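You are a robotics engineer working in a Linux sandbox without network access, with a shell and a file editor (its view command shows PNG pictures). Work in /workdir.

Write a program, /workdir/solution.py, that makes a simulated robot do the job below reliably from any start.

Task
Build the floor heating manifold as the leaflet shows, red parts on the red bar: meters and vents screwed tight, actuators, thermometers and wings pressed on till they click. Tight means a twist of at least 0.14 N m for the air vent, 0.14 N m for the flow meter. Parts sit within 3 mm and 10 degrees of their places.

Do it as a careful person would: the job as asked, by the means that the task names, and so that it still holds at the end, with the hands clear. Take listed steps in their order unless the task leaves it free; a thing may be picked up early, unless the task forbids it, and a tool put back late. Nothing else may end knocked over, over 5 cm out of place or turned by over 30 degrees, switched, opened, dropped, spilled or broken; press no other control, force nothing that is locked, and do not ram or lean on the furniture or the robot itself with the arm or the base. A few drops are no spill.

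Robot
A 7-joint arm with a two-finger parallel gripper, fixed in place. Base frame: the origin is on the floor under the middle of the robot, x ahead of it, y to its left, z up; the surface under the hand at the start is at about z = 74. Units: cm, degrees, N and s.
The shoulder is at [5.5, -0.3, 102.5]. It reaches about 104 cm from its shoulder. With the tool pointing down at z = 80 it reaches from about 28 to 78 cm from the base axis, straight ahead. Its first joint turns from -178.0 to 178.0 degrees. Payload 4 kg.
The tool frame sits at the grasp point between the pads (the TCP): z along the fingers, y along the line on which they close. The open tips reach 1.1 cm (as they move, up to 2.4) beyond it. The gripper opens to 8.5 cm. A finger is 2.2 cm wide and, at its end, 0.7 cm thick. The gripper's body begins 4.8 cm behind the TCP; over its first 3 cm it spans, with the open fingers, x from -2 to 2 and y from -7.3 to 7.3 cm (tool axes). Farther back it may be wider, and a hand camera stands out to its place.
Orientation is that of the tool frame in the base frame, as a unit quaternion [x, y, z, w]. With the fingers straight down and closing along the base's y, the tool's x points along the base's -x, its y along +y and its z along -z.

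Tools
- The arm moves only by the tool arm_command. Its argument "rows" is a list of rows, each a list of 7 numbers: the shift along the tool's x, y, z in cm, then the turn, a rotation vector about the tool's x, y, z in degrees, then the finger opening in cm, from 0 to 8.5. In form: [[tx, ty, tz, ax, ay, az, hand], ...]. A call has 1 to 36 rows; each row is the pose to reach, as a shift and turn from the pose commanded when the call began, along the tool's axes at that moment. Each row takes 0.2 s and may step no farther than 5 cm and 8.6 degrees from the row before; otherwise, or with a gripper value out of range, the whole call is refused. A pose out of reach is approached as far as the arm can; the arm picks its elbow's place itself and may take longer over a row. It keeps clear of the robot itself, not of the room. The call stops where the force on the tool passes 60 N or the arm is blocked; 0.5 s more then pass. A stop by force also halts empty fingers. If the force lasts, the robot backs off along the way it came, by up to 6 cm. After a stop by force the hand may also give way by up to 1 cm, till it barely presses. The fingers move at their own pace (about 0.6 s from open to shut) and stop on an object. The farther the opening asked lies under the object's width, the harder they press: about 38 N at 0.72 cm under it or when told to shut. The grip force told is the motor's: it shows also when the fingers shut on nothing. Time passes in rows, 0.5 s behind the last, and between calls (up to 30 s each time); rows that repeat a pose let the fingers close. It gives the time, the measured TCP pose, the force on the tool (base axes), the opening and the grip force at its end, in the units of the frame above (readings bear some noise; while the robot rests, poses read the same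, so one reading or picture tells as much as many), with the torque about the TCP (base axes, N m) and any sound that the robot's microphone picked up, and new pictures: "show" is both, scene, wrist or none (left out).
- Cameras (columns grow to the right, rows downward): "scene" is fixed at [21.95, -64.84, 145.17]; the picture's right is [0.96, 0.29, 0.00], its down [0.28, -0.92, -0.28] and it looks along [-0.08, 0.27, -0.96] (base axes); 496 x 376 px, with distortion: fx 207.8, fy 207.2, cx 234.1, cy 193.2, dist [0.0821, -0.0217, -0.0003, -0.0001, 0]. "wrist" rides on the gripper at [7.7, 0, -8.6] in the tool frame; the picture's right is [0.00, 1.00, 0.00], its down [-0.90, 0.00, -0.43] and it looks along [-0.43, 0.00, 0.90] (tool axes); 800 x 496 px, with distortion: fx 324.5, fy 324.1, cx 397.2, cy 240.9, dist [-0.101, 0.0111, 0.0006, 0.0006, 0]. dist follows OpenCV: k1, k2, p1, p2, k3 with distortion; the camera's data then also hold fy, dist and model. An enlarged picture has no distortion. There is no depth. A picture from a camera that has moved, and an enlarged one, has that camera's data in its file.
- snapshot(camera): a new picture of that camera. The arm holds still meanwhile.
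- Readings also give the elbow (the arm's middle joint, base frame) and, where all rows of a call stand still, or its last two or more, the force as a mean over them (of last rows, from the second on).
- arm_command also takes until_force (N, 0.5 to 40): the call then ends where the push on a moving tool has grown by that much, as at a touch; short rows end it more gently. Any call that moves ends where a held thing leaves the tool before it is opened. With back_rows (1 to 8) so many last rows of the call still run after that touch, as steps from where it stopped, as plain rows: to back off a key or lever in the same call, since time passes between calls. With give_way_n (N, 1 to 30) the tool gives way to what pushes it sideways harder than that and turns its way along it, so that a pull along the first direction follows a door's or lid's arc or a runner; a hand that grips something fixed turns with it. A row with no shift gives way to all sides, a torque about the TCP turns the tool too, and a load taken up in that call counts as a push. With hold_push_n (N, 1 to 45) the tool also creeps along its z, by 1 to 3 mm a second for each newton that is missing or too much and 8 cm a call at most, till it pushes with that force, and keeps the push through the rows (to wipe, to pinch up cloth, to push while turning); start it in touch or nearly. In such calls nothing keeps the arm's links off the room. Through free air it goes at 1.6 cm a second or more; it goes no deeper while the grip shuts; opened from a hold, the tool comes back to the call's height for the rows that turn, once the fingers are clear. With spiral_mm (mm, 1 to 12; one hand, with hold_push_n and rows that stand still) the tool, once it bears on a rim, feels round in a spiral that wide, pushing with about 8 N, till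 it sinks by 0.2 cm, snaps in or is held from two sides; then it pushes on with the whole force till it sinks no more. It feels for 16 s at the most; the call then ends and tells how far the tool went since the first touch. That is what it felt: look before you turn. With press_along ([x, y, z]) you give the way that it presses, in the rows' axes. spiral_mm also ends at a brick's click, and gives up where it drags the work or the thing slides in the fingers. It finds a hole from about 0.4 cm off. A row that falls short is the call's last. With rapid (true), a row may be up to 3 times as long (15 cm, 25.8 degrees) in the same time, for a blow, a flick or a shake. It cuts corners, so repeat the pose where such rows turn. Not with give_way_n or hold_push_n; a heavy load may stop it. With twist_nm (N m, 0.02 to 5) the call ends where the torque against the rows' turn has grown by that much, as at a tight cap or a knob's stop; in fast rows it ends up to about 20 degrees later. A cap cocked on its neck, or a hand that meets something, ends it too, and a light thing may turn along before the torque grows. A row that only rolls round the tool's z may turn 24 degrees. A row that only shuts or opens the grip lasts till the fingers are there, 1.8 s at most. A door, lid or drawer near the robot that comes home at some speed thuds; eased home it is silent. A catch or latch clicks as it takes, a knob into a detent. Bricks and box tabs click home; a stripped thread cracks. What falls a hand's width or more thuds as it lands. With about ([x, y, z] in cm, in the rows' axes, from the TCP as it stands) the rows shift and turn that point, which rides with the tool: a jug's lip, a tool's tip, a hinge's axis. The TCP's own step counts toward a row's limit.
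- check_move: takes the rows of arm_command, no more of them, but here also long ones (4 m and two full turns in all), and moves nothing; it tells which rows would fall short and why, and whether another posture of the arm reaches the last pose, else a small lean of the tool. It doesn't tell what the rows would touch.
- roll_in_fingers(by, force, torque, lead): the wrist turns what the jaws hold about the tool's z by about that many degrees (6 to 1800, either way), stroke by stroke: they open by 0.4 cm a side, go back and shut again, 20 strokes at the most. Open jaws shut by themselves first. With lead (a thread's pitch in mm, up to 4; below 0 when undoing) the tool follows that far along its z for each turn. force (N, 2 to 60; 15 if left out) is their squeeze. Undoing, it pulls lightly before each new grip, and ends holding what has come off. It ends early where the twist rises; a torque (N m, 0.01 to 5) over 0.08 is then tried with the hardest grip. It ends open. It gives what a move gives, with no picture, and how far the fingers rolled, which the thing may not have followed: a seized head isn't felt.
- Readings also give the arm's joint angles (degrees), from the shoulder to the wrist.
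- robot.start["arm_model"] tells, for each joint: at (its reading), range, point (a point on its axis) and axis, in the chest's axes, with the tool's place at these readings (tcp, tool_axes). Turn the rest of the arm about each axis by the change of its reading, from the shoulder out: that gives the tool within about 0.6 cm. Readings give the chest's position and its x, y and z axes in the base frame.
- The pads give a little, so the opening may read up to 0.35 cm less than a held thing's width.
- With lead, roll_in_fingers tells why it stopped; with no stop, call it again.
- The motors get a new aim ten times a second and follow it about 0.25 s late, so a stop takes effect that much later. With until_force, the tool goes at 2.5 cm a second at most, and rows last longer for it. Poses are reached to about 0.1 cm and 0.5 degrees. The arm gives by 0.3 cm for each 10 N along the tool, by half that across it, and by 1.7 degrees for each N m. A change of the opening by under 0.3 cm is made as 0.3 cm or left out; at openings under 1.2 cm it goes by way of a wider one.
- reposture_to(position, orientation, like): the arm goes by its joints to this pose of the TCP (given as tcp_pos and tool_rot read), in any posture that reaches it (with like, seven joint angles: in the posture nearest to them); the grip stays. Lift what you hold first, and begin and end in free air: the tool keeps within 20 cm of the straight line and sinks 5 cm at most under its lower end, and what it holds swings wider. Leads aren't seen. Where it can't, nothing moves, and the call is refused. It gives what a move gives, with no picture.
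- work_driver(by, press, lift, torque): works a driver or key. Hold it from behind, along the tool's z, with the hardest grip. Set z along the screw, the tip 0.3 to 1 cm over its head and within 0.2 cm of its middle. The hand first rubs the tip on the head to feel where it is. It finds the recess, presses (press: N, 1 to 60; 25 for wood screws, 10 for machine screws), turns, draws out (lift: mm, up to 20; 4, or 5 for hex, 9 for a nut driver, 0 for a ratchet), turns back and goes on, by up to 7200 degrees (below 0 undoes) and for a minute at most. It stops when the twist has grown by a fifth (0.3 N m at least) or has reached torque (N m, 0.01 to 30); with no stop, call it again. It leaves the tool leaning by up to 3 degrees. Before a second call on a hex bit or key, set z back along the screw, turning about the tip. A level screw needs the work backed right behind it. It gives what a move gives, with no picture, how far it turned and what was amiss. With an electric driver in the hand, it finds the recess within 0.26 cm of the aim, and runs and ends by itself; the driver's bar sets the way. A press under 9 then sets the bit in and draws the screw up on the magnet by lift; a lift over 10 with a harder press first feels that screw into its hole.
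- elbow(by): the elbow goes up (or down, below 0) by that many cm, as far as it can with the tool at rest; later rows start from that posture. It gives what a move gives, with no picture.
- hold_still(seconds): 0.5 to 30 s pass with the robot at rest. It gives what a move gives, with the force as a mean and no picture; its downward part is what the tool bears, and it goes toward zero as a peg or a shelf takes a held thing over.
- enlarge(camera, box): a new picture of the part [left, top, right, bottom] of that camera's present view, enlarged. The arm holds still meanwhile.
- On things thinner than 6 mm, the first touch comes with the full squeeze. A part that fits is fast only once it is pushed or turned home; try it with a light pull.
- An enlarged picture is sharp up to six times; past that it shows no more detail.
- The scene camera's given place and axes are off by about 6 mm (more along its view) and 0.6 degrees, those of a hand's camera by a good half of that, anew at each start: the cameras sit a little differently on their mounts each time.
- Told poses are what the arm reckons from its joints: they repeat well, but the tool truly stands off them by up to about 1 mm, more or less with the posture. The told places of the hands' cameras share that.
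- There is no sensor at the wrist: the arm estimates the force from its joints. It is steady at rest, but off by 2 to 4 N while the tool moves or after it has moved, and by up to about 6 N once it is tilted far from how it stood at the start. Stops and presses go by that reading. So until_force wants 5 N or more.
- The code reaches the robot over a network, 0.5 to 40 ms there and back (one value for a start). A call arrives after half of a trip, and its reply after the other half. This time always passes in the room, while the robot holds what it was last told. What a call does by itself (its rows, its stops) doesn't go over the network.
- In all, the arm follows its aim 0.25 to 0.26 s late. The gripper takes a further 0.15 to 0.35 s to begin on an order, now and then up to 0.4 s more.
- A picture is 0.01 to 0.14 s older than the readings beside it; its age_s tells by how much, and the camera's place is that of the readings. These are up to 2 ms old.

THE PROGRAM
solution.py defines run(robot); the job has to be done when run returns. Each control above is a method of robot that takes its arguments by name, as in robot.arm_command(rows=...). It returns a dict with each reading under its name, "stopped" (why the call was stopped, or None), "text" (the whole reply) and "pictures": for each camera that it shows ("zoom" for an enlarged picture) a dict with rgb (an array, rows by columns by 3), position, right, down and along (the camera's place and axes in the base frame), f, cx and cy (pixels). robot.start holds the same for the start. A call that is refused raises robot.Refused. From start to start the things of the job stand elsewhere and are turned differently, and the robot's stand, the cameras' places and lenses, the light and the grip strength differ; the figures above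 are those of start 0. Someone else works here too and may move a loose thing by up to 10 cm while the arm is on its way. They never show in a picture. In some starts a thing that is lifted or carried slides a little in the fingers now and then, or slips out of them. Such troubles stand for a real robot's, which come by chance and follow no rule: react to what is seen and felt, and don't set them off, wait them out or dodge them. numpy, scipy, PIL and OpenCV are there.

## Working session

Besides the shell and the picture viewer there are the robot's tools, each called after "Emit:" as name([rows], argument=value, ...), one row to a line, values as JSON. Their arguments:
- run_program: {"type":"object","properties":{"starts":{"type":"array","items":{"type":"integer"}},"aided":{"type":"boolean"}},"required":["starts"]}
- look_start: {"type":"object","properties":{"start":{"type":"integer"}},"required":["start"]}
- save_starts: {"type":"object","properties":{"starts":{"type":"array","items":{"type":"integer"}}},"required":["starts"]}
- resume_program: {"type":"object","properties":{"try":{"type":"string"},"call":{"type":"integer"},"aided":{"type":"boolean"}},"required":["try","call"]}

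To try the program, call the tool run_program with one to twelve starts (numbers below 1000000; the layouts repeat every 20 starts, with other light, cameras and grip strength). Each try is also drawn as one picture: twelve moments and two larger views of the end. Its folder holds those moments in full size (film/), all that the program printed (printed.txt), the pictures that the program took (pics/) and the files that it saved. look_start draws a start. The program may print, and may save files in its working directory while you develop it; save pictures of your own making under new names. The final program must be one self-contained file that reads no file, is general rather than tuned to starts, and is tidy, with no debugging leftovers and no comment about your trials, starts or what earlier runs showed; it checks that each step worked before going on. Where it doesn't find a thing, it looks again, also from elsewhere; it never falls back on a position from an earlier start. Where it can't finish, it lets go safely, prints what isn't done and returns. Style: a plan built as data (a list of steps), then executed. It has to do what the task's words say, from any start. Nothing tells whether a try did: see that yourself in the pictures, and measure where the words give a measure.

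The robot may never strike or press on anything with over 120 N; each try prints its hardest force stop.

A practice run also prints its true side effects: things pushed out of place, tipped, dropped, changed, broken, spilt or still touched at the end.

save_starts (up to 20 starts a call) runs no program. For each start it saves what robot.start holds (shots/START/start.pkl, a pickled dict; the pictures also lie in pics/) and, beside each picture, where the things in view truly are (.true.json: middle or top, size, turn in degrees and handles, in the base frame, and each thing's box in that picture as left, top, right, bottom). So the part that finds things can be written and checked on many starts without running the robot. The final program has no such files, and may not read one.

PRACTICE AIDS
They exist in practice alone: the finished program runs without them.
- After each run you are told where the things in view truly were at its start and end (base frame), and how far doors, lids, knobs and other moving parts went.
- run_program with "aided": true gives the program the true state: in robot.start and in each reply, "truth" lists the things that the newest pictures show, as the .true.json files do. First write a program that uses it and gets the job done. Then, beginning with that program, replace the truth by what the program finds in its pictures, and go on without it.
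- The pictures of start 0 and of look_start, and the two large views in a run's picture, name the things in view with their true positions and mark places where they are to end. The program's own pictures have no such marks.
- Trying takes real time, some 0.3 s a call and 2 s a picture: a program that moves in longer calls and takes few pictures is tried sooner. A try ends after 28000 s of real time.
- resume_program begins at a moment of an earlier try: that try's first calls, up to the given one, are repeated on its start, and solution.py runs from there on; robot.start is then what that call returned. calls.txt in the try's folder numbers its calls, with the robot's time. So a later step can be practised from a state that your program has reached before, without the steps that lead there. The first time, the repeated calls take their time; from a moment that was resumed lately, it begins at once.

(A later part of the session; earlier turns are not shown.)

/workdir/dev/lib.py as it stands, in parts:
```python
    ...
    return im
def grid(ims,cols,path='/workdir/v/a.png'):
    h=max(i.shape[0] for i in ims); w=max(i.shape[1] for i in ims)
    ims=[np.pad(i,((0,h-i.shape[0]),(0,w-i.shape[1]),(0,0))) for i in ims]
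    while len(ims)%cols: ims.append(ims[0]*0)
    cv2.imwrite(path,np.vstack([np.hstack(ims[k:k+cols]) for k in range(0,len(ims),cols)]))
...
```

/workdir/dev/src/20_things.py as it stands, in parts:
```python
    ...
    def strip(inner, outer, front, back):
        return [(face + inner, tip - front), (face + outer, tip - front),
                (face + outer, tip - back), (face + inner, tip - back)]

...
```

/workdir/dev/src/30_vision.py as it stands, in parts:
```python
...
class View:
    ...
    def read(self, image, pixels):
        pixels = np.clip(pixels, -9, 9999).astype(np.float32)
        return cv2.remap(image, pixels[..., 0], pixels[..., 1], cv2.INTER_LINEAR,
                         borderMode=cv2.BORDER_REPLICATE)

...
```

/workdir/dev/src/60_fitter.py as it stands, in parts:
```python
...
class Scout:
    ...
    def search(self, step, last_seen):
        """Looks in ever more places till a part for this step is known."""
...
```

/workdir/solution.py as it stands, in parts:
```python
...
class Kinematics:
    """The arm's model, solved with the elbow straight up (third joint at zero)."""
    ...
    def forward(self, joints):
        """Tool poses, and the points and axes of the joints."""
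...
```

View /workdir/runs/014_start14/film.png

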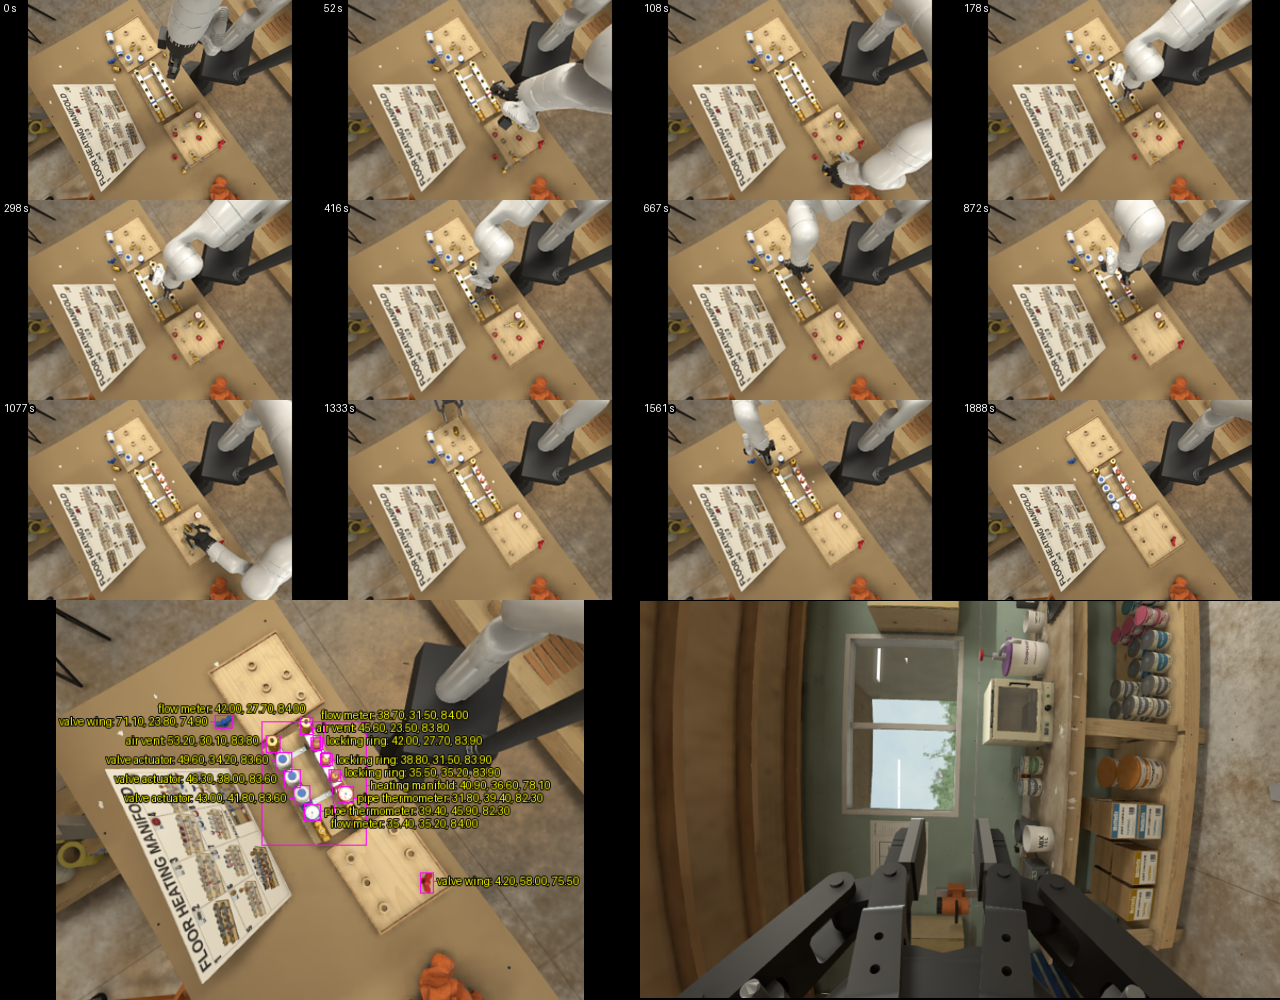

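```bash
cd /workdir; cp solution.py /tmp/sol_dev.py; cat dev/src/*.py > solution.py; cat >> solution.py <<'EOF'

def run(robot):
    K = Kinematics(robot.start)
    def go(j):
        T = K.forward(j)[0][0]
        try: r = robot.reposture_to(position=T[:3,3].tolist(), orientation=Rotation.from_matrix(T[:3,:3]).as_quat().tolist(), like=list(map(float,j)))
        except robot.Refused as e: return False
        return not r['stopped']
    j1 = robot.start['joint angles'][0]
    for sign in (1, -1):
        for a in np.linspace(j1, sign*90, 7): go([a, 20, 0, 60, 0, 90, 0])
        for j2, j4 in ((20, 60), (45, 35), (65, 15)):
            last = None
            for a in range(94, 130, 3):
                if not go([sign*a, j2, 0, j4, 0, 45, 0]): break
                last = a
            print(sign, j2, last, end=' | ')
            go([sign*92, j2, 0, j4, 0, 45, 0])
        go([sign*90, 20, 0, 60, 0, 90, 0]); j1 = sign*90
EOF
```

```text
(no output)
```

Emit:
run_program(starts=[14,0], aided=true)

```text
start 14: the program ran to its end; ended at 105 s after 75 calls; force stops 0; side effects: none; picture: runs/015_start14/film.png
truly, at the start (base frame, cm): heating manifold middle [40.9, 36.7, 78.1], turned -49.0 degrees; locking ring middle [25.4, 59.2, 75.2], turned -139.0 degrees; valve insert middle [40.4, 13.8, 75.1], turned 48.0 degrees; locking ring middle [12.0, 58.2, 75.2], turned -74.0 degrees; valve insert middle [56.7, 12.7, 76.0], turned 140.0 degrees; valve insert middle [60.9, 14.1, 76.0], turned -124.0 degrees; locking ring middle [23.4, 71.5, 74.6], turned -164.0 degrees; air vent middle [12.3, 50.5, 76.2], turned -23.0 degrees; flow meter middle [10.8, 69.3, 75.9], turned -3.0 degrees; pipe thermometer middle [15.2, 45.6, 76.0], turned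 -45.0 degrees; air vent middle [67.2, 28.0, 75.6], turned -3.0 degrees; pipe thermometer middle [53.9, 19.5, 76.0], turned -154.0 degrees; valve actuator middle [74.4, 10.8, 76.6], turned -174.0 degrees; valve wing middle [71.1, 23.8, 74.9], turned 42.0 degrees; valve actuator middle [60.5, 21.6, 77.4], turned -45.0 degrees; flow meter middle [16.6, 75.4, 75.6], turned 10.0 degrees
truly, at the end (base frame, cm): heating manifold middle [40.9, 36.7, 78.1], turned -49.0 degrees; locking ring middle [25.4, 59.2, 75.2], turned -139.0 degrees; valve insert middle [40.4, 13.8, 75.1], turned 48.0 degrees; locking ring middle [12.0, 58.2, 75.2], turned -74.0 degrees; valve insert middle [56.7, 12.7, 76.0], turned 140.0 degrees; valve insert middle [60.9, 14.1, 76.0], turned -124.0 degrees; locking ring middle [23.4, 71.5, 74.6], turned -164.0 degrees; air vent middle [12.3, 50.5, 76.2], turned -23.0 degrees; flow meter middle [10.8, 69.3, 75.9], turned -3.0 degrees; pipe thermometer middle [15.2, 45.6, 76.0], turned -45.0 degrees; air vent middle [67.2, 28.0, 75.6], turned -3.0 degrees; pipe thermometer middle [53.9, 19.5, 76.0], turned -154.0 degrees; valve actuator middle [74.4, 10.8, 76.6], turned -174.0 degrees; valve wing middle [71.1, 23.8, 74.9], turned 42.0 degrees; valve actuator middle [60.5, 21.6, 77.4], turned -45.0 degrees; flow meter middle [16.6, 75.4, 75.6], turned 10.0 degrees
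1 20 97 | 1 45 112 | 1 65 106 | -1 20 127 | -1 45 127 | -1 65 127 |

start 0: the program ran to its end; ended at 107 s after 74 calls; force stops 0; side effects: none; picture: runs/015_start0/film.png
truly, at the start (base frame, cm): heating manifold middle [34.0, -44.9, 78.1], turned -134.0 degrees; locking ring middle [60.2, -18.7, 75.2], turned 127.0 degrees; valve insert middle [8.2, -58.3, 76.0], turned 91.0 degrees; locking ring middle [54.4, -9.9, 75.2], turned -119.0 degrees; valve insert middle [2.9, -67.1, 76.0], turned 16.0 degrees; valve insert middle [-0.7, -62.5, 76.0], turned -123.0 degrees; locking ring middle [47.0, -24.0, 75.2], turned -135.0 degrees; air vent middle [43.8, -13.0, 76.2], turned 163.0 degrees; flow meter middle [62.4, -31.8, 75.2], turned -169.0 degrees; pipe thermometer middle [41.7, -18.8, 76.0], turned -135.0 degrees; air vent middle [24.0, -71.4, 75.6], turned 27.0 degrees; pipe thermometer middle [-8.2, -58.6, 75.5], turned -64.0 degrees; valve actuator middle [6.7, -75.3, 77.4], turned -135.0 degrees; valve wing middle [12.1, -73.6, 75.5], turned 136.0 degrees; valve actuator middle [17.0, -58.7, 76.6], turned 176.0 degrees; flow meter middle [54.9, -23.1, 75.8], turned 29.0 degrees
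truly, at the end (base frame, cm): heating manifold middle [34.0, -44.9, 78.1], turned -134.0 degrees; locking ring middle [60.2, -18.7, 75.2], turned 127.0 degrees; valve insert middle [8.2, -58.3, 76.0], turned 91.0 degrees; locking ring middle [54.4, -9.9, 75.2], turned -119.0 degrees; valve insert middle [2.9, -67.1, 76.0], turned 16.0 degrees; valve insert middle [-0.7, -62.5, 76.0], turned -123.0 degrees; locking ring middle [47.0, -24.0, 75.2], turned -135.0 degrees; air vent middle [43.8, -13.0, 76.2], turned 163.0 degrees; flow meter middle [62.4, -31.8, 75.2], turned -169.0 degrees; pipe thermometer middle [41.7, -18.8, 76.0], turned -135.0 degrees; air vent middle [24.0, -71.4, 75.6], turned 27.0 degrees; pipe thermometer middle [-8.2, -58.6, 75.5], turned -64.0 degrees; valve actuator middle [6.7, -75.3, 77.4], turned -135.0 degrees; valve wing middle [12.1, -73.6, 75.5], turned 136.0 degrees; valve actuator middle [17.0, -58.7, 76.6], turned 176.0 degrees; flow meter middle [54.9, -23.1, 75.8], turned 29.0 degrees
1 20 94 | 1 45 112 | 1 65 106 | -1 20 127 | -1 45 127 | -1 65 127 |
```

```bash
cd /workdir; cat > dev/show.sh <<'EOF'
#!/bin/bash
# run start from to
awk -v a=$3 -v b=$4 '$1>=a && $1<=b' /workdir/runs/$1_start$2/log.txt | grep -v REFUSED | sed -E "s/ j \[[^]]*\]//; s/stopped in row ([0-9]+): the force on.*/TOUCH/; s/\('until_force', [0-9.]+\)/low/; s/\('by'.*'lead', 1.2\)//; s/ +/ /g; s/\[ /[/g; s/ \]/]/g; s/, //g3" | cut -c1-${5:-175}
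EOF
chmod +x dev/show.sh; sed -i 's/; s\/, \/\/g3//' dev/show.sh; dev/show.sh 014 2 120 149; echo; dev/show.sh 014 16 203 217
```

```text
 120 351 . repo [59.52, -14.03, 92.26] F [-0.7, -0.5, -0.6] Tz 0.01 g 3.45
 121 352 . arm_ [59.54, -14.04, 84.14] F [0.0, -0.6, 0.1] Tz -0.01 g 3.45
 122 353 . arm_ [59.52, -14.04, 84.13] F [-0.2, 0.2, -0.3] Tz 0.0 g 4.04
 123 353 CONFIRM True [0.41, 0.98] moved [-0.39 0.19 0.] err [-10.83 18.56 2.43] tilt 0/97 yaw 27/120.0
 123 353 PLAN flow meter [59.17 -13.84 77.63] tilt 0 -> [39.76 -39.9 80.93] tilt 0 cost 6.3 w 2.4 o 4.0 lean 0 0
 124 354 . arm_ [59.61, -13.99, 85.17] F [-0.5, -1.7, 0.5] Tz 0.01 g 4.04
 125 355 . repo [59.15, -13.78, 85.13] F [0.4, -0.6, -0.2] Tz 0.13 g 4.04
 126 356 . arm_ [59.19, -13.81, 84.2] F [-1.2, -0.1, 0.6] Tz 0.05 g 4.04
 127 357 . arm_ [59.18, -13.84, 84.14] F [-1.1, -0.1, 0.5] Tz 0.04 g 4.04
 128 357 CONFIRM True [0.98] moved [0.02 0.01 0.] err [-10.81 18.57 2.43] tilt 0/97 yaw 27/120.0
 129 361 . arm_ low [59.15, -13.89, 78.15] F [0.0, 0.0, 0.3] Tz 0.07 g 4.04
 130 362 . arm_ [59.27, -13.83, 78.13] F [0.2, 1.0, 1.8] Tz 0.04 g 2.48
 131 362 . arm_ [59.13, -13.79, 80.08] F [-0.1, 0.2, -1.5] Tz -0.07 g 2.48
 132 364 . arm_ [59.17, -13.82, 87.26] F [-1.0, -0.5, -1.0] Tz 0.0 g 2.48
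 133 366 . repo [39.73, -39.91, 91.06] F [0.7, -0.1, -0.9] Tz 0.11 g 2.48
 134 367 . arm_ [39.74, -39.89, 88.88] F [-1.1, 1.2, -0.8] Tz 0.01 g 2.48
 135 367 LOAD [0.4, 0.58] moved [-0.26 -0.47 -1.48] [2.03 37.56 20.61] err [-3.76 4.08 5.87] tilt 37/0 yaw -11/16.0
 136 367 MANIFOLD [0.9] moved [0.03 0.04 -0.1] err [0.03 0.17 -0.02] tilt 0/0 yaw 139/139.0
 137 369 . arm_ [39.29, -40.21, 86.83] F [-1.7, 0.2, -1.1] Tz -0.02 g 2.48
 138 370 . arm_ low [39.29, -40.16, 84.72] F [-0.8, -0.5, -0.3] Tz 0.1 g 2.48 TOUCH
 139 376 . arm_ ('hold_push_n', 8) ('spiral_mm', 3) [38.27, -40.0, 84.14] F [-1.9, 0.1, -1.2] Tz 0.01 g 2.48 the tool went since the first touch: [-0.99, 0.17, -0.6] stopped i
 140 377 . arm_ [38.27, -40.0, 84.13] F [-1.3, -0.4, -1.8] Tz 0.01 g 3.48
 141 378 . arm_ [38.28, -39.97, 91.98] F [-2.4, 1.4, -1.1] Tz -0.06 g 3.76
 142 382 . repo [39.71, -39.98, 91.56] F [-1.0, -0.1, -0.8] Tz -0.09 g 3.76
 143 382 . arm_ [39.7, -39.92, 84.96] F [-0.5, 1.1, 0.3] Tz 0.0 g 3.76
 144 384 . arm_ [39.7, -39.93, 85.05] F [0.5, 0.2, 0.0] Tz -0.04 g 3.76
 145 387 . roll [39.71, -39.93, 85.02] F [-0.3, -0.6, 0.3] Tz -0.03 g 0.0 fingers rolled: 0.0 strokes: 0 stopped: the jaws are shut, and hold nothing
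 146 389 . arm_ [39.78, -39.91, 92.61] F [-0.1, 0.7, -1.1] Tz -0.06 g 3.8
 147 389 MANIFOLD [0.91] moved [0.01 0.02 0.01] err [0. 0.16 -0.01] tilt 0/0 yaw 139/139.0
 148 389 SEAT None [0.32, 0.34, 0.36, 0.36] err [-3.79 3.48 -0.01] tilt 0/0 yaw 4/16.0
 148 389 TROUBLE in make_fast : the part is not on its seat
 149 390 . arm_ [39.66, -39.9, 98.58] F [-1.4, -0.7, -1.7] Tz 0.07 g 3.8
 149 390 PLAN flow meter [69.89 -32.27 75.11] tilt 97 -> [49.71 -23.19 76.06] tilt 97 cost 37.6 w 6.2 o 7.8 lean 0 0

 203 595 . repo [48.78, -31.8, 86.09] F [-0.6, -1.1, -2.1] Tz -0.06 g 4.0
 204 596 . arm_ [48.8, -31.79, 83.5] F [-1.4, -0.3, -0.8] Tz 0.04 g 4.0
 205 597 . arm_ [48.76, -31.79, 83.51] F [-1.4, -0.3, -1.0] Tz 0.04 g 4.0
 206 597 CONFIRM True [0.9] moved [0.15 0.07 -0.] err [0.06 -0.04 -0.02] tilt 97/97 yaw 133/106.0
 207 598 . arm_ [48.88, -31.72, 83.55] F [-1.1, -0.5, -0.8] Tz -0.04 g 4.0
 208 601 . arm_ low [48.88, -31.72, 77.48] F [-1.4, -0.9, -0.8] Tz 0.04 g 4.0
 209 602 . arm_ [48.87, -31.72, 77.49] F [-1.5, -0.7, -0.5] Tz 0.03 g 2.45
 210 603 . arm_ [48.88, -31.69, 79.52] F [-1.5, -2.0, -1.4] Tz -0.15 g 2.45
 211 604 . arm_ [48.94, -31.64, 83.58] F [-0.3, -1.4, -1.2] Tz -0.07 g 2.45
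 212 605 . arm_ [48.95, -31.72, 86.59] F [-0.9, -1.2, -1.5] Tz -0.03 g 2.45
 213 606 . arm_ [48.93, -31.67, 90.58] F [0.1, -0.8, -1.9] Tz -0.25 g 2.45
 214 617 . repo [49.43, -29.74, 90.2] F [-1.0, -1.8, -0.5] Tz 0.1 g 2.45
 215 618 . arm_ [49.43, -29.77, 80.32] F [-1.4, -2.7, 4.7] Tz 0.04 g 1.56 heard: thud
 216 618 LOAD [0.21, 0.41] moved [-1.23 0.24 -0.78] [1.71 19.37 2.97] err [-0.11 0.53 2.43] tilt 20/16 yaw 19/62.0
 217 619 . arm_ [49.36, -31.21, 80.93] F [0.3, -1.1, -0.4] Tz -0.26 g 1.56
```

```bash
cd /workdir; cat > dev/m.py <<'EOF'
import sys,glob,cv2,numpy as np
# m.py cols width run:start:n ...
cols,w=int(sys.argv[1]),int(sys.argv[2]); ims=[]
for a in sys.argv[3:]:
    r,s,n=a.split(':')
    for f in sorted(glob.glob('/workdir/runs/%s_start%s/d%04d_*.jpg'%(r,s,int(n)))):
        im=cv2.imread(f); im=cv2.resize(im,(w,w*im.shape[0]//im.shape[1]),interpolation=cv2.INTER_AREA); cv2.putText(im,a,(3,14),0,0.5,(0,0,255),2); ims.append(im)
h=max(i.shape[0] for i in ims); ims=[np.pad(i,((0,h-i.shape[0]),(0,0),(0,0))) for i in ims]
while len(ims)%cols: ims.append(ims[0]*0)
cv2.imwrite('/workdir/v/a.png',np.vstack([np.hstack(ims[k:k+cols]) for k in range(0,len(ims),cols)]))
EOF
python dev/m.py 3 460 014:2:123 014:2:135 014:2:136 014:16:206 014:16:216 014:9:142 014:9:141 014:9:140; grep -h LOAD runs/014_start*/log.txt | awk '{print}' | sed -E 's/ +/ /g' | python -c "
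import sys,re
for l in sys.stdin:
    f=eval(re.search(r'LOAD (\[.*?\])',l).group(1)); m=[float(x) for x in re.findall(r'-?\d+\.?\d*',l.split('moved')[1].split('err')[0])]
    if max(map(abs,m[:3]))>0.2 or max(map(abs,m[3:]))>3 or max(f)<0.55: print(l.strip()[:130])
" | head -50; grep -h LOAD runs/014_start*/log.txt | wc -l
```

```text
247 800 LOAD [0.63, 0.9] moved [0.14 0.11 0. ] [ -0.59 -1.77 -15.56] err [ 0. -0.07 -0.07] tilt 2/0 yaw -73/151.0
267 828 LOAD [0.42, 0.88] moved [0.09 0.12 0.01] [ -1.03 -1.73 -22.11] err [-0.02 -0.04 -0.08] tilt 2/0 yaw -96/144.0
364 964 LOAD [0.67, 0.89] moved [ 0.13 0.12 -0.04] [ 6.94 3.48 -0.27] err [-0.04 -0.04 0.03] tilt 88/89 yaw 143/146.0
398 1030 LOAD [0.77, 0.97] moved [ 0.14 0.1 -0.14] [ 0.67 -0.36 -8.77] err [ 0. -0.12 0.08] tilt 1/1 yaw -110/-44.0
659 1682 LOAD [0.47, 0.48] moved [ 0.05 -0.04 0.01] [-0. 0.44 -0. ] err [-0.02 -0.14 -0.01] tilt 1/1 yaw 100/96.0
113 327 LOAD [0.42, 0.55] moved [ 0.27 0.17 -0.33] [-12.39 -6.73 -5.21] err [ 0.23 -0.1 0.32] tilt 85/92 yaw 25/18.0
216 618 LOAD [0.21, 0.41] moved [-1.23 0.24 -0.78] [ 1.71 19.37 2.97] err [-0.11 0.53 2.43] tilt 20/16 yaw 19/62.0
287 846 LOAD [0.46, 0.9] moved [ 0.11 0.13 -0.02] [ 0.09 -1.96 -7.61] err [-0.22 -0. -0.06] tilt 2/0 yaw -82/-53.0
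324 904 LOAD [0.58, 0.8] moved [ 0.11 0.08 -0.01] [-3.79 -1.58 7.4 ] err [-0.18 -0.09 -0.07] tilt 4/0 yaw -142/165.0
371 971 LOAD [0.23, 0.75] moved [-0.52 0.19 0.78] [-1.43 -4.11 -4.46] err [-0.22 0.18 -0.82] tilt 6/0 yaw -117/-79.0
439 1094 LOAD [0.41, 1.0] moved [ 0.1 0.16 -0.06] [-24.25 -4.01 13.16] err [-0.16 -0.02 0.15] tilt 4/4 yaw -67/65.0
523 1355 LOAD [0.36, 0.94] moved [ 0.04 0.13 -0.16] [-1.16 -3.16 3.9 ] err [-0.05 -0.21 0.1 ] tilt 89/90 yaw -52/-53.0
543 1371 LOAD [0.51, 0.99] moved [ 0.12 -0.02 -0.28] [-1.16 -0.47 6.88] err [ 0.18 -0.03 0.22] tilt 1/1 yaw 141/-126.0
114 335 LOAD [0.77, 0.9] moved [-0.15 -0.14 0.05] [14.38 -1.69 -7.25] err [-10.29 18.43 5.34] tilt 2/97 yaw -4/120.0
135 367 LOAD [0.4, 0.58] moved [-0.26 -0.47 -1.48] [ 2.03 37.56 20.61] err [-3.76 4.08 5.87] tilt 37/0 yaw -11/16.0
161 409 LOAD [0.57, 0.89] moved [ 0.18 -0.26 -0.32] [3.81 7.3 1.28] err [0.14 0.24 0.22] tilt 94/96 yaw 134/124.0
194 466 LOAD [0.45, 0.52] moved [0.06 0.04 0.01] [ 0. -0.1 -0. ] err [-0.14 0.04 -0.05] tilt 0/1 yaw -56/-68.0
312 783 LOAD [0.56, 0.76] moved [-0.42 -0.25 0.91] [ 7.62 -1.25 1.06] err [ 9.25 18.77 -6.27] tilt 89/0 yaw 135/-69.0
413 1054 LOAD [0.54, 0.8] moved [ 0.01 -0.12 -0.03] [ 3.49 -1.81 14.02] err [-0.02 0.19 -0.01] tilt 3/1 yaw -25/112.0
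572 1288 LOAD [0.54, 0.98] moved [ 0.11 -0.13 -0.24] [-1.44 -0.13 10.5 ] err [0.06 0.22 0.18] tilt 2/2 yaw -52/72.0
626 1511 LOAD [0.78, 0.98] moved [ 0.03 -0.18 -0.21] [ 0.82 0.14 -0.49] err [ 0.26 0.09 -0.04] tilt 1/0 yaw -39/74.0
643 1540 LOAD [0.66, 0.96] moved [ 0.01 -0.17 -0.19] [-0.12 -0.47 3.78] err [0.06 0.13 0.13] tilt 0/0 yaw -90/26.0
763 1876 LOAD [0.78, 0.97] moved [ 0.02 -0.12 -0.29] [0.26 0.13 1. ] err [ 0.29 -0.16 -0.11] tilt 1/1 yaw -121/-17.0
807 1944 LOAD [0.67, 0.95] moved [ 0.13 -0.11 -0.38] [ 0.59 0.45 -0.78] err [-15.18 -19.58 -2.95] tilt 0/0 yaw -59/16.0
919 2124 LOAD [0.66, 0.88] moved [ 0.1 -0.17 -0.24] [ 0.1 1.07 -0.07] err [24.15 23.62 12.21] tilt 1/101 yaw 137/178.0
948 2171 LOAD [0.42, 0.86] moved [ 0.03 -0.14 -0.23] [ 1.08 -1.59 -1.04] err [ 0.01 0.2 -0.27] tilt 1/1 yaw 62/61.0
424 1074 LOAD [0.75, 0.88] moved [ 0. -0.03 0.02] [-1.7 -4.45 -2.4 ] err [ 0.06 0.1 -0. ] tilt 92/90 yaw -128/52.0
588 1373 LOAD [0.74, 0.98] moved [ 0.09 0.04 -0.19] [ 0.71 -0.17 -3.59] err [0.08 0.02 0.18] tilt 1/1 yaw 62/146.0
798 1961 LOAD [0.46, 1.0] moved [0.04 0.1 0.51] [-0.26 -0.26 -1.81] err [-0.12 -0.06 0.03] tilt 0/0 yaw -45/-48.0
1154 2610 LOAD [0.39, 0.85] moved [ 0.12 0.01 -0.3 ] [-0.1 1.13 10.59] err [-0.05 0.15 0.29] tilt 1/0 yaw -58/-58.0
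527 1002 LOAD [0.77, 0.92] moved [ 0.12 0.07 -0.05] [ -0.83 -1.47 -15.88] err [ 0.04 -0.15 -0.04] tilt 2/0 yaw -90/-11.0
255
```

View /workdir/v/a.png

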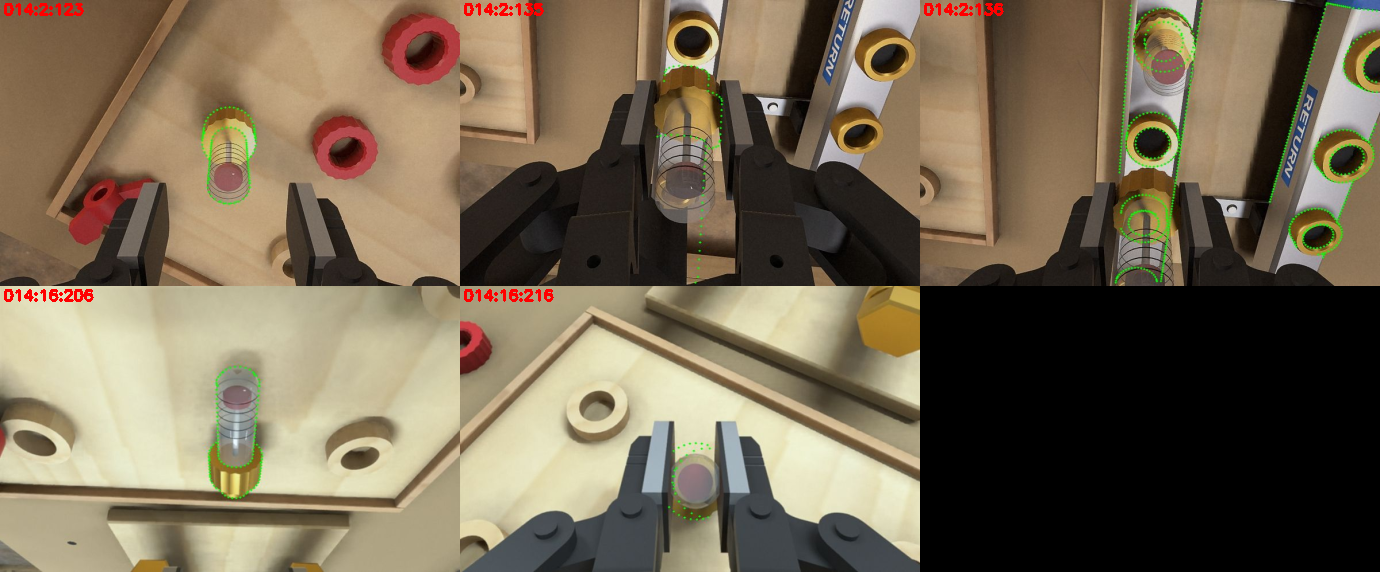

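```bash
cd /workdir; cat > dev/errs.py <<'EOF'
import sys,glob,re,numpy as np
np.set_printoptions(precision=2,suppress=True,linewidth=200)
num=lambda s:[float(x) for x in re.findall(r'-?\d+\.?\d*',s)]
for d in sorted(glob.glob('/workdir/runs/%s_start*'%sys.argv[1]),key=lambda d:int(d.split('start')[1])):
    L=open(d+'/log.txt').read().split('\n'); E={'CONFIRM':[],'MANIFOLD':[],'LOAD':[]}
    for l in L:
        w=l.split()
        if len(w)>2 and w[2]=='CAL': print(d.split('/')[-1],re.sub(r'\s+',' ',' '.join(w[3:]))[:100])
        if len(w)>2 and w[2] in E and 'err' in l:
            e=num(l.split('err')[1].split(']')[0])
            if np.abs(e).max()<1.5: E[w[2]].append(e)
    if all(E.values()): print('   ',*['%s xy50/90 %.2f %.2f z %.2f |'%(k[:4],*np.percentile(np.hypot(*np.array(v)[:,:2].T),[50,90]),np.median(np.array(v)[:,2])) for k,v in E.items()])
EOF
python dev/errs.py 014; dev/show.sh 014 2 1 27 | grep -v arm_ | cut -c1-60;  awk '$1>=12 && $1<=22' runs/014_start2/log.txt | grep -o "j \[.*\]"; dev/show.sh 014 9 136 156
```

```text
014_start0 table 73.96 [ 0.06 -0.2 0.1 -0.01 0.21 -0.34] err [ 0.04 -0.03 -0.04] tilt 0/0 yaw -134/-134.0
    CONF xy50/90 0.11 0.16 z 0.00 | MANI xy50/90 0.08 0.12 z -0.02 | LOAD xy50/90 0.08 0.15 z -0.01 |
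014_start2 table 73.98 [-0.06 0.13 -0.55 0.12 0.36 -0.07] err [ 0.09 0.16 -0.02] tilt 0/0 yaw 139/139.0
    CONF xy50/90 0.27 0.35 z 0.00 | MANI xy50/90 0.26 0.32 z -0.01 | LOAD xy50/90 0.25 0.29 z -0.04 |
014_start6 table 74.00 [ 0.24 0.24 -1.22 -0.24 -0.1 0.15] err [ 0. -0.01 0. ] tilt 0/0 yaw -47/-47.0
    CONF xy50/90 0.04 0.09 z 0.02 | MANI xy50/90 0.05 0.11 z 0.02 | LOAD xy50/90 0.07 0.13 z 0.03 |
014_start9 table 73.99 [ 0.24 -0.09 0.4 -0.17 0.15 -0.1 ] err [ 0. -0.08 -0.01] tilt 0/0 yaw -91/-91.0
    CONF xy50/90 0.05 0.10 z 0.05 | MANI xy50/90 0.13 0.15 z -0.01 | LOAD xy50/90 0.08 0.13 z -0.01 |
014_start13 table 74.00 [-0.07 -0.66 -0.86 -0.13 -0.31 -0.14] err [ 0.11 -0.1 0. ] tilt 0/0 yaw 174/174.0
    CONF xy50/90 0.13 0.21 z 0.00 | MANI xy50/90 0.14 0.18 z 0.00 | LOAD xy50/90 0.13 0.19 z 0.01 |
014_start14 table 73.94 [ 0.4 -0.05 -0.88 -0.34 0.22 -0.48] err [-0.03 0.01 -0.06] tilt 0/0 yaw -49/-49.0
    CONF xy50/90 0.06 0.12 z -0.01 | MANI xy50/90 0.05 0.09 z -0.05 | LOAD xy50/90 0.06 0.10 z -0.05 |
014_start16 table 73.96 [ 0.01 -0.27 -0.11 -0.09 -0.46 -0.23] err [-0.12 -0.13 -0.04] tilt 0/0 yaw -134/-134.0
    CONF xy50/90 0.15 0.20 z -0.03 | MANI xy50/90 0.18 0.21 z -0.02 | LOAD xy50/90 0.16 0.25 z -0.03 |
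014_start18 table 74.02 [-0.24 0.13 -0.24 0.05 0.19 0.01] err [ 0.09 -0.04 0.02] tilt 0/0 yaw 44/43.0
    CONF xy50/90 0.10 0.14 z 0.06 | MANI xy50/90 0.05 0.12 z 0.04 | LOAD xy50/90 0.08 0.14 z 0.06 |
 1 5 . repo [16.89, -40.55, 113.05] F [-2.2, -0.6, -0.4] Tz 
 3 8 . repo [39.58, -25.2, 112.98] F [-1.1, -2.9, -0.6] Tz 0
 5 10 . repo [48.05, 0.02, 113.01] F [-0.2, -1.7, 1.2] Tz 0.
 7 12 . repo [39.5, 25.34, 112.96] F [1.0, -1.0, 0.1] Tz 0.0
 9 15 . repo [16.84, 40.6, 112.98] F [1.1, -0.3, -0.5] Tz 0.
 11 20 . repo [50.28, 11.53, 106.75] F [-1.5, 0.5, 1.4] Tz 0
 12 23 . repo [41.65, -35.11, 101.73] F [-2.4, 0.2, 1.6] Tz 
 14 26 . repo [33.92, -39.21, 97.95] F [0.4, -1.0, 0.2] Tz -
 16 27 . repo [30.06, -34.86, 102.4] F [-1.4, -1.9, 0.1] Tz 
 18 30 . repo [28.56, -46.4, 101.83] F [0.9, 1.2, 0.1] Tz 0.
 21 36 . repo [39.63, -39.9, 87.24] F [-1.3, -0.7, 1.0] Tz 0
 24 42 CAL table 73.98 [-0.06 0.13 -0.55 0.12 0.36 -0.07] er
 25 48 . repo [56.93, -8.88, 106.74] F [-2.6, -2.0, 0.8] Tz 
 27 54 . repo [37.57, -21.12, 104.01] F [1.0, -0.4, 0.5] Tz 
j [ 0 30 75  1]
j [ 0 -2 50  7]
j [-1 -8 36 14]
j [ -1 -27  82   4]
j [ -1 -27  82   4]
j [ 0  0 56  9]
j [ 0  0 52  9]
 136 385 . arm_ [53.2, 28.72, 85.08] F [2.5, -0.2, 0.3] Tz 0.01 g 4.03
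 137 387 . repo [46.37, 37.62, 98.27] F [4.3, -1.7, 0.2] Tz -0.2 g 4.03
 139 391 . repo [43.39, 19.8, 97.12] F [2.5, 1.7, 0.9] Tz 0.27 g 4.03
 141 395 . repo [56.91, 18.13, 98.2] F [2.0, -0.3, 2.0] Tz 0.25 g 4.03
 142 395 SURVEY [53.2 28.73 77.64] (15,) 17 [('ther', 43, 14, 0), ('ring', 72, 13, 0), ('ring', 59, 14, 0), ('vent', 53, 22, 90), ('mete', 63, 32, 97), ('wing', 45, 30, 101), 
 142 395 TROUBLE in advance : the part is not where it was
 143 399 . arm_ [56.9, 18.08, 104.19] F [3.8, -0.4, -1.0] Tz 0.38 g 4.03
 143 399 PLAN flow meter [53.22 28.85 77.65] tilt 0 -> [49.54 -15.98 80.94] tilt 0 cost 6.4 w 2.4 o 4.0 lean 0 0
 144 402 . repo [53.21, 28.88, 85.12] F [2.8, -0.6, 0.7] Tz 0.19 g 4.03
 145 402 . arm_ [53.16, 28.91, 84.18] F [2.4, -0.8, 0.5] Tz 0.14 g 4.03
 146 403 . arm_ [53.17, 28.91, 84.21] F [2.4, -0.9, 0.5] Tz 0.15 g 4.03
 147 403 CONFIRM False [0.9, 0.88] moved [0. 0. 0.] err [0.02 0.05 0.05] tilt 0/0 yaw -5/103.0
 148 404 . arm_ [53.16, 28.87, 85.15] F [2.7, 0.4, -0.8] Tz 0.13 g 4.03
 149 407 . repo [46.42, 37.75, 98.29] F [2.1, -0.9, 0.0] Tz 0.04 g 4.03
 151 411 . repo [43.37, 19.94, 97.15] F [3.0, 1.1, 0.5] Tz 0.11 g 4.03
 153 415 . repo [56.9, 18.26, 98.19] F [2.4, 1.1, -0.2] Tz 0.27 g 4.03
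 154 415 SURVEY [53.22 28.85 77.65] (15,) 17 [('ther', 43, 14, 0), ('ring', 72, 13, 0), ('ring', 59, 14, 0), ('vent', 53, 22, 90), ('mete', 63, 32, 97), ('wing', 45, 30, 101),
 154 415 TROUBLE in advance : the part is not where it was
 155 418 . arm_ [56.89, 18.22, 104.29] F [4.0, 0.4, -1.4] Tz 0.44 g 4.03
 155 418 PLAN flow meter [53.22 28.84 77.66] tilt 0 -> [49.54 -15.98 80.94] tilt 0 cost 6.4 w 2.4 o 4.0 lean 0 0
 156 421 . repo [53.22, 28.84, 85.23] F [3.7, -1.2, 0.8] Tz 0.0 g 4.03
```

```bash
cd /workdir; dev/show.sh 014 6 822 836 150 | grep -v "repo"; dev/show.sh 014 13 686 696 150 | grep -v repo;  dev/show.sh 014 0 740 748 150| grep -v repo; grep -h "PLAN.*wing" runs/014_start{0,6,13,18}/log.txt | sed -E 's/ +/ /g' | cut -c1-130 | head -40
```

```text
 822 1998 . arm_ low [13.01, 62.84, 77.34] F [1.2, -0.4, 1.4] Tz 0.14 g 1.67 TOUCH
 823 1999 . arm_ [13.01, 62.85, 77.23] F [1.1, 0.2, 1.1] Tz 0.12 g 2.67
 824 2000 . arm_ [12.99, 62.77, 83.19] F [0.2, -0.5, -1.0] Tz 0.15 g 2.67
 825 2000 CONFIRM True [0.96] moved [0.01 -0. 0.] err [-47.73 56.45 0.08] tilt 101/101 yaw 90/157.0
 825 2000 PLAN red wing [12.67 60.95 75.58] tilt 101 -> [16.8 58.1 74.6] tilt 0 cost 31.3 w 5.4 o 7.0 lean 56 -45
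 826 2002 . arm_ [12.97, 62.81, 86.07] F [0.7, -0.4, -1.1] Tz 0.1 g 2.67
 828 2010 . arm_ [14.47, 60.93, 82.88] F [-1.5, 1.1, -0.1] Tz 0.21 g 2.67
 829 2012 . arm_ [14.44, 60.97, 82.87] F [-1.0, 0.1, 0.6] Tz 0.04 g 7.04
 830 2012 CONFIRM True [0.9] moved [0.01 0.04 0.] err [-47.72 56.49 0.08] tilt 101/101 yaw 90/157.0
 831 2016 . arm_ low [14.46, 61.04, 76.86] F [-0.7, 0.9, 2.1] Tz 0.21 g 7.04
 832 2018 . arm_ [14.47, 61.06, 76.89] F [0.9, 0.6, 1.6] Tz 0.12 g 1.67
 833 2019 . arm_ [14.47, 61.05, 76.88] F [0.8, 0.5, 0.6] Tz 0.11 g 7.07
 833 2019 TROUBLE in advance : the fingers missed the part
 834 2020 . arm_ [14.47, 61.06, 82.91] F [-1.5, 0.0, 1.2] Tz 0.09 g 7.07
 688 1725 . arm_ [47.44, 43.35, 82.81] F [-1.0, -1.7, -1.0] Tz -0.16 g 5.04
 689 1726 . arm_ [47.44, 43.32, 82.79] F [-1.7, -1.6, -1.1] Tz -0.27 g 6.24
 690 1726 CONFIRM True [0.91] moved [-0.07 0.14 0.] err [-16.33 76.9 0.58] tilt 101/86 yaw -36/-167.0
 691 1727 . arm_ [47.4, 43.52, 82.81] F [-1.6, -2.0, -0.8] Tz -0.26 g 6.24
 692 1731 . arm_ low [47.36, 43.5, 76.84] F [-0.2, -0.8, -0.5] Tz -0.07 g 6.24
 693 1732 . arm_ [47.36, 43.55, 76.84] F [-0.6, -1.7, -1.7] Tz -0.05 g 0.0
 694 1734 . arm_ [47.37, 43.54, 76.86] F [-1.1, -1.7, -1.9] Tz -0.09 g 6.19
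 694 1734 TROUBLE in advance : the fingers missed the part
 695 1735 . arm_ [47.4, 43.45, 82.88] F [-1.3, -1.4, -2.0] Tz -0.18 g 6.19
 696 1736 . arm_ [47.36, 43.48, 85.68] F [-1.2, -1.3, -2.3] Tz -0.19 g 6.19
 741 1824 . arm_ [54.27, -12.21, 82.96] F [1.3, 1.6, -1.5] Tz 0.02 g 2.73
 742 1826 . arm_ [54.28, -12.22, 83.0] F [1.4, 1.8, -1.3] Tz 0.02 g 7.03
 743 1826 CONFIRM True [0.84] moved [0.15 0.04 -0.] err [41.33 60.28 0.02] tilt 101/101 yaw 134/136.0
 744 1827 . arm_ [54.46, -12.22, 83.0] F [0.6, 1.7, -1.9] Tz 0.05 g 7.03
 745 1830 . arm_ low [54.46, -12.24, 76.94] F [-0.2, 1.7, -1.3] Tz 0.05 g 7.03
 746 1832 . arm_ [54.5, -12.2, 76.99] F [0.1, 1.3, -0.1] Tz -0.07 g 1.71
 747 1833 . arm_ [54.47, -12.19, 77.01] F [-0.7, 1.6, -2.5] Tz 0.11 g 7.03
 747 1833 TROUBLE in advance : the fingers missed the part
 748 1834 . arm_ [54.4, -12.24, 82.96] F [-0.3, 1.4, -3.0] Tz 0.04 g 7.03
 717 1779 PLAN red wing [49.52 -5.77 75.63] tilt 101 -> [ 52.38 -14.08 75.76] tilt 101 cost 36.0 w 1.8 o 3.4 lean 0 0
 739 1817 PLAN red wing [ 53.28 -13.36 75.53] tilt 101 -> [54.6 -8.4 74.56] tilt 0 cost 28.8 w 5.4 o 7.0 lean -45 54
 754 1846 PLAN red wing [ 53.27 -15.4 75.52] tilt 101 -> [ 52.4 -16.19 75.76] tilt 101 cost 35.8 w 4.2 o 5.8 lean 0 0
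 769 1870 PLAN red wing [ 53.23 -15.47 75.54] tilt 101 -> [ 56. -11.2 74.56] tilt 0 cost 28.8 w 5.4 o 7.0 lean -46 54
 785 1895 PLAN red wing [ 52.7 -20.18 75.52] tilt 101 -> [ 52.5 -20.3 74.56] tilt 0 cost 32.6 w 5.4 o 7.0 lean -40 59
 799 1921 PLAN red wing [ 51.77 -21.98 75.49] tilt 101 -> [ 50.92 -22.4 75.76] tilt 101 cost 38.0 w 4.2 o 5.8 lean 0 0
 814 1945 PLAN red wing [ 51.77 -21.8 75.54] tilt 101 -> [ 47.6 -24.5 74.56] tilt 0 cost 31.3 w 5.4 o 7.0 lean -46 54
 830 1971 PLAN red wing [ 51.56 -23.89 75.53] tilt 101 -> [ 46.9 -21.7 74.56] tilt 0 cost 37.3 w 5.4 o 6.2 lean -41 59
 844 1998 PLAN red wing [ 50. -25.5 75.49] tilt 101 -> [ 48.84 -24.53 75.76] tilt 101 cost 40.0 w 4.2 o 5.8 lean 0 0
 859 2025 PLAN red wing [ 49.66 -23.93 75.54] tilt 101 -> [ 49.7 -23.8 74.56] tilt 0 cost 29.0 w 5.4 o 7.0 lean 61 -40
 878 2068 PLAN red wing [ 53.82 -25.94 75.5 ] tilt 96 -> [ 53.59 -17.1 75.63] tilt 96 cost 47.1 w 4.2 o 5.8 lean 0 0
 893 2098 PLAN red wing [ 53.79 -18.42 75.54] tilt 101 -> [ 53.9 -12.6 74.56] tilt 0 cost 31.5 w 5.4 o 7.0 lean -40 59
 910 2134 PLAN red wing [ 53.87 -12.61 75.71] tilt 0 -> [ 39.8 -31.7 81.19] tilt 0 cost 1.1 w 1.8 o 3.4 lean 0 0
 933 2172 PLAN blue wing [ 12.21 -73.71 75.53] tilt 101 -> [ 13.51 -67.86 75.76] tilt 101 cost 37.7 w 4.2 o 5.8 lean 11 11
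 950 2205 PLAN blue wing [ 12.41 -67.38 75.49] tilt 101 -> [ -1.4 -64.4 74.56] tilt 0 cost 32.5 w 5.4 o 7.0 lean -40 59
 967 2249 PLAN blue wing [ -1.41 -64.42 75.71] tilt 0 -> [ 47.05 -38.58 81.19] tilt 0 cost 1.1 w 1.8 o 3.4 lean 0 0
 808 1972 PLAN red wing [27.5 65.12 74.96] tilt 101 -> [11.47 60.86 75.8 ] tilt 101 cost 35.5 w 1.8 o 3.4 lean 0 0
 825 2000 PLAN red wing [12.67 60.95 75.58] tilt 101 -> [16.8 58.1 74.6] tilt 0 cost 31.3 w 5.4 o 7.0 lean 56 -45
 840 2035 PLAN red wing [11.43 59.88 75.55] tilt 101 -> [10.09 59.99 75.8 ] tilt 101 cost 35.8 w 4.2 o 5.8 lean 0 0
 855 2061 PLAN red wing [11.19 60.29 75.58] tilt 101 -> [11.2 60.2 74.6] tilt 0 cost 31.4 w 5.4 o 7.0 lean -40 59
 871 2094 PLAN red wing [ 9.93 57.57 75.55] tilt 127 -> [10.3 57.2 76.27] tilt 127 cost 37.6 w 2.4 o 4.0 lean 0 0
 892 2128 PLAN red wing [11.27 57.46 75.53] tilt 127 -> [10.3 57.2 76.27] tilt 127 cost 39.4 w 2.4 o 4.0 lean 0 0
 913 2161 PLAN red wing [11.25 57.36 75.56] tilt 126 -> [ 7.5 61.4 76.26] tilt 126 cost 41.8 w 2.4 o 4.0 lean 11 11
 934 2202 PLAN red wing [ 8.48 61.62 75.55] tilt 126 -> [ 7.49 61.4 76.26] tilt 126 cost 43.4 w 2.4 o 4.0 lean 0 0
 955 2241 PLAN red wing [ 8.43 61.65 75.53] tilt 127 -> [ 7.5 61.4 76.27] tilt 127 cost 45.7 w 2.4 o 4.0 lean 0 0
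 976 2279 PLAN red wing [ 8.45 61.69 75.55] tilt 127 -> [ 7.51 61.4 76.27] tilt 127 cost 47.7 w 2.4 o 4.0 lean 11 11
 997 2319 PLAN red wing [ 8.46 61.59 75.54] tilt 127 -> [ 7.5 61.39 76.26] tilt 127 cost 49.4 w 2.4 o 4.0 lean 0 0
1018 2358 PLAN red wing [ 8.48 61.6 75.55] tilt 127 -> [ 7.5 61.39 76.26] tilt 127 cost 51.4 w 2.4 o 4.0 lean 0 0
1039 2397 PLAN red wing [ 8.45 61.7 75.52] tilt 128 -> [ 7.51 61.4 76.28] tilt 128 cost 53.5 w 2.4 o 4.0 lean 0 0
1060 2436 PLAN red wing [ 8.45 61.66 75.55] tilt 127 -> [ 7.5 61.39 76.26] tilt 127 cost 55.7 w 2.4 o 4.0 lean 11 11
1081 2475 PLAN red wing [ 8.4 61.69 75.55] tilt 127 -> [ 7.49 61.72 76.27] tilt 127 cost 57.5 w 2.4 o 4.0 lean 0 0
1102 2514 PLAN red wing [ 8.5 61.65 75.53] tilt 126 -> [ 7.49 61.4 76.26] tilt 126 cost 60.0 w 2.4 o 4.0 lean 0 0
1123 2554 PLAN blue wing [60.44 4.55 75.55] tilt 101 -> [58.8 4.2 74.6] tilt 0 cost 32.8 w 5.4 o 6.2 lean -46 54
1141 2587 PLAN blue wing [58.76 4.22 75.75] tilt 0 -> [29.23 51.54 81.22] tilt 0 cost 1.0 w 1.8 o 3.4 lean 0 0
 684 1714 PLAN red wing [48.44 44.87 75.58] tilt 101 -> [48.3 42.7 74.6] tilt 0 cost 33.8 w 5.4 o 6.2 lean 56 -45
 702 1752 PLAN red wing [48.26 47.97 75.53] tilt 101 -> [49. 43.91 75.8 ] tilt 101 cost 35.0 w 1.8 o 3.4 lean 0 0
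 717 1781 PLAN red wing [48.39 44.77 75.58] tilt 101 -> [51.1 32.2 74.6] tilt 0 cost 29.3 w 5.4 o 7.0 lean -45 54
 734 1819 PLAN red wing [51.03 32.19 75.75] tilt 0 -> [65.23 2.73 81.2 ] tilt 0 cost 0.8 w 1.8 o 3.4 lean 0 0
 757 1853 PLAN blue wing [ 64.61 -31.99 75.26] tilt 87 -> [ 57.95 -31.19 75.58] tilt 87 cost 36.1 w 4.0 o 5.6 lean 0 0
 772 1882 PLAN blue wing [ 57.36 -32.53 75.58] tilt 101 -> [ 56. -37.1 74.6] tilt 0 cost 30.5 w 5.4 o 7.0 lean 55 -45
```

```bash
cd /workdir; python - <<'EOF'
import glob,re
for d in sorted(glob.glob('/workdir/runs/014_start*')):
    L=open(d+'/log.txt').read().split('\n')
    for i,l in enumerate(L):
        if 'PLAN' in l and 'w 5.4' in l:
            out=[]
            for m in L[i+1:i+26]:
                if 'PLAN' in m or 'missed' in m or 'LOAD' in m: out.append(m.split()[0]+' '+('LOAD' if 'LOAD' in m else 'miss' if 'missed' in m else 'replan')); break
                if 'until_force' in m: k=L.index(m); out.append('z %s %s gap %s'%(re.search(r', ([\d.]+)\] F',m).group(1),'T' if 'stopped' in m else '',re.search(r' g ([\d.]+)',L[k+1]).group(1)))
            if out and 'replan' not in out[-1]: print(d.split('start')[1],re.search(r'([\d.]+) ?\] tilt',l).group(1),l.split('cost')[1],*out,sep=' |')
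EOF
```

```text
0 |75.53 | 28.8 w 5.4 o 7.0 lean -45 54 |z 76.94  gap 1.71 |747 miss
0 |75.54 | 28.8 w 5.4 o 7.0 lean -46 54 |z 77.03  gap 0.0 |778 miss
0 |75.52 | 32.6 w 5.4 o 7.0 lean -40 59 |z 77.02  gap 1.71 |792 miss
0 |75.54 | 31.3 w 5.4 o 7.0 lean -46 54 |z 76.97  gap 1.68 |823 miss
0 |75.53 | 37.3 w 5.4 o 6.2 lean -41 59 |z 77.06  gap 1.68 |837 miss
0 |75.54 | 31.5 w 5.4 o 7.0 lean -40 59 |z 77.02  gap 5.39 |906 LOAD
0 |75.49 | 32.5 w 5.4 o 7.0 lean -40 59 |z 76.98  gap 5.39 |963 LOAD
13 |75.58 | 33.8 w 5.4 o 6.2 lean 56 -45 |z 76.84  gap 0.0 |694 miss
13 |75.58 | 29.3 w 5.4 o 7.0 lean -45 54 |z 77.02  gap 5.41 |730 LOAD
13 |75.58 | 30.5 w 5.4 o 7.0 lean 55 -45 |z 76.8  gap 1.72 |781 miss
13 |75.52 | 33.0 w 5.4 o 7.0 lean -41 59 |z 77.0  gap 1.69 |795 miss
13 |75.5 | 33.1 w 5.4 o 7.0 lean 55 -45 |z 76.75  gap 5.41 |814 LOAD
16 |75.37 | 33.9 w 5.4 o 7.0 lean -42 59 |z 76.85  gap 5.41 |812 LOAD
16 |75.71 | 22.5 w 5.4 o 7.0 lean 9 9 |z 78.14  gap 5.41 |854 LOAD
18 |75.6 | 30.7 w 5.4 o 7.0 lean 56 -45 |z 76.77  gap 1.7 |1129 miss
18 |75.6 | 28.1 w 5.4 o 7.0 lean 60 -40 |z 76.72  gap 1.7 |1160 miss
18 |75.52 | 34.4 w 5.4 o 7.0 lean 56 -45 |z 76.76  gap 5.4 |1180 LOAD
18 |75.6 | 30.6 w 5.4 o 7.0 lean 55 -45 |z 76.86  gap 1.66 |1229 miss
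18 |75.6 | 30.4 w 5.4 o 7.0 lean 56 -45 |z 76.79  gap 1.44 |1260 miss
2 |75.55 | 34.9 w 5.4 o 7.0 lean -45 54 |z 76.98  gap 5.4 |902 LOAD
2 |74.9 | 34.4 w 5.4 o 7.0 lean -46 54 |z 76.33  gap 5.4 |948 LOAD
6 |75.58 | 31.3 w 5.4 o 7.0 lean 56 -45 |z 76.86  gap 1.67 |833 miss
6 |75.58 | 31.4 w 5.4 o 7.0 lean -40 59 |z 77.06  gap 0.0 |864 miss
6 |75.55 | 32.8 w 5.4 o 6.2 lean -46 54 |z 76.97  gap 5.36 |1137 LOAD
```

```bash
cd /workdir; python dev/m.py 3 460 014:0:906 014:13:730 014:13:814 014:2:902 014:0:743 014:9:147
```

```text
(no output)
```

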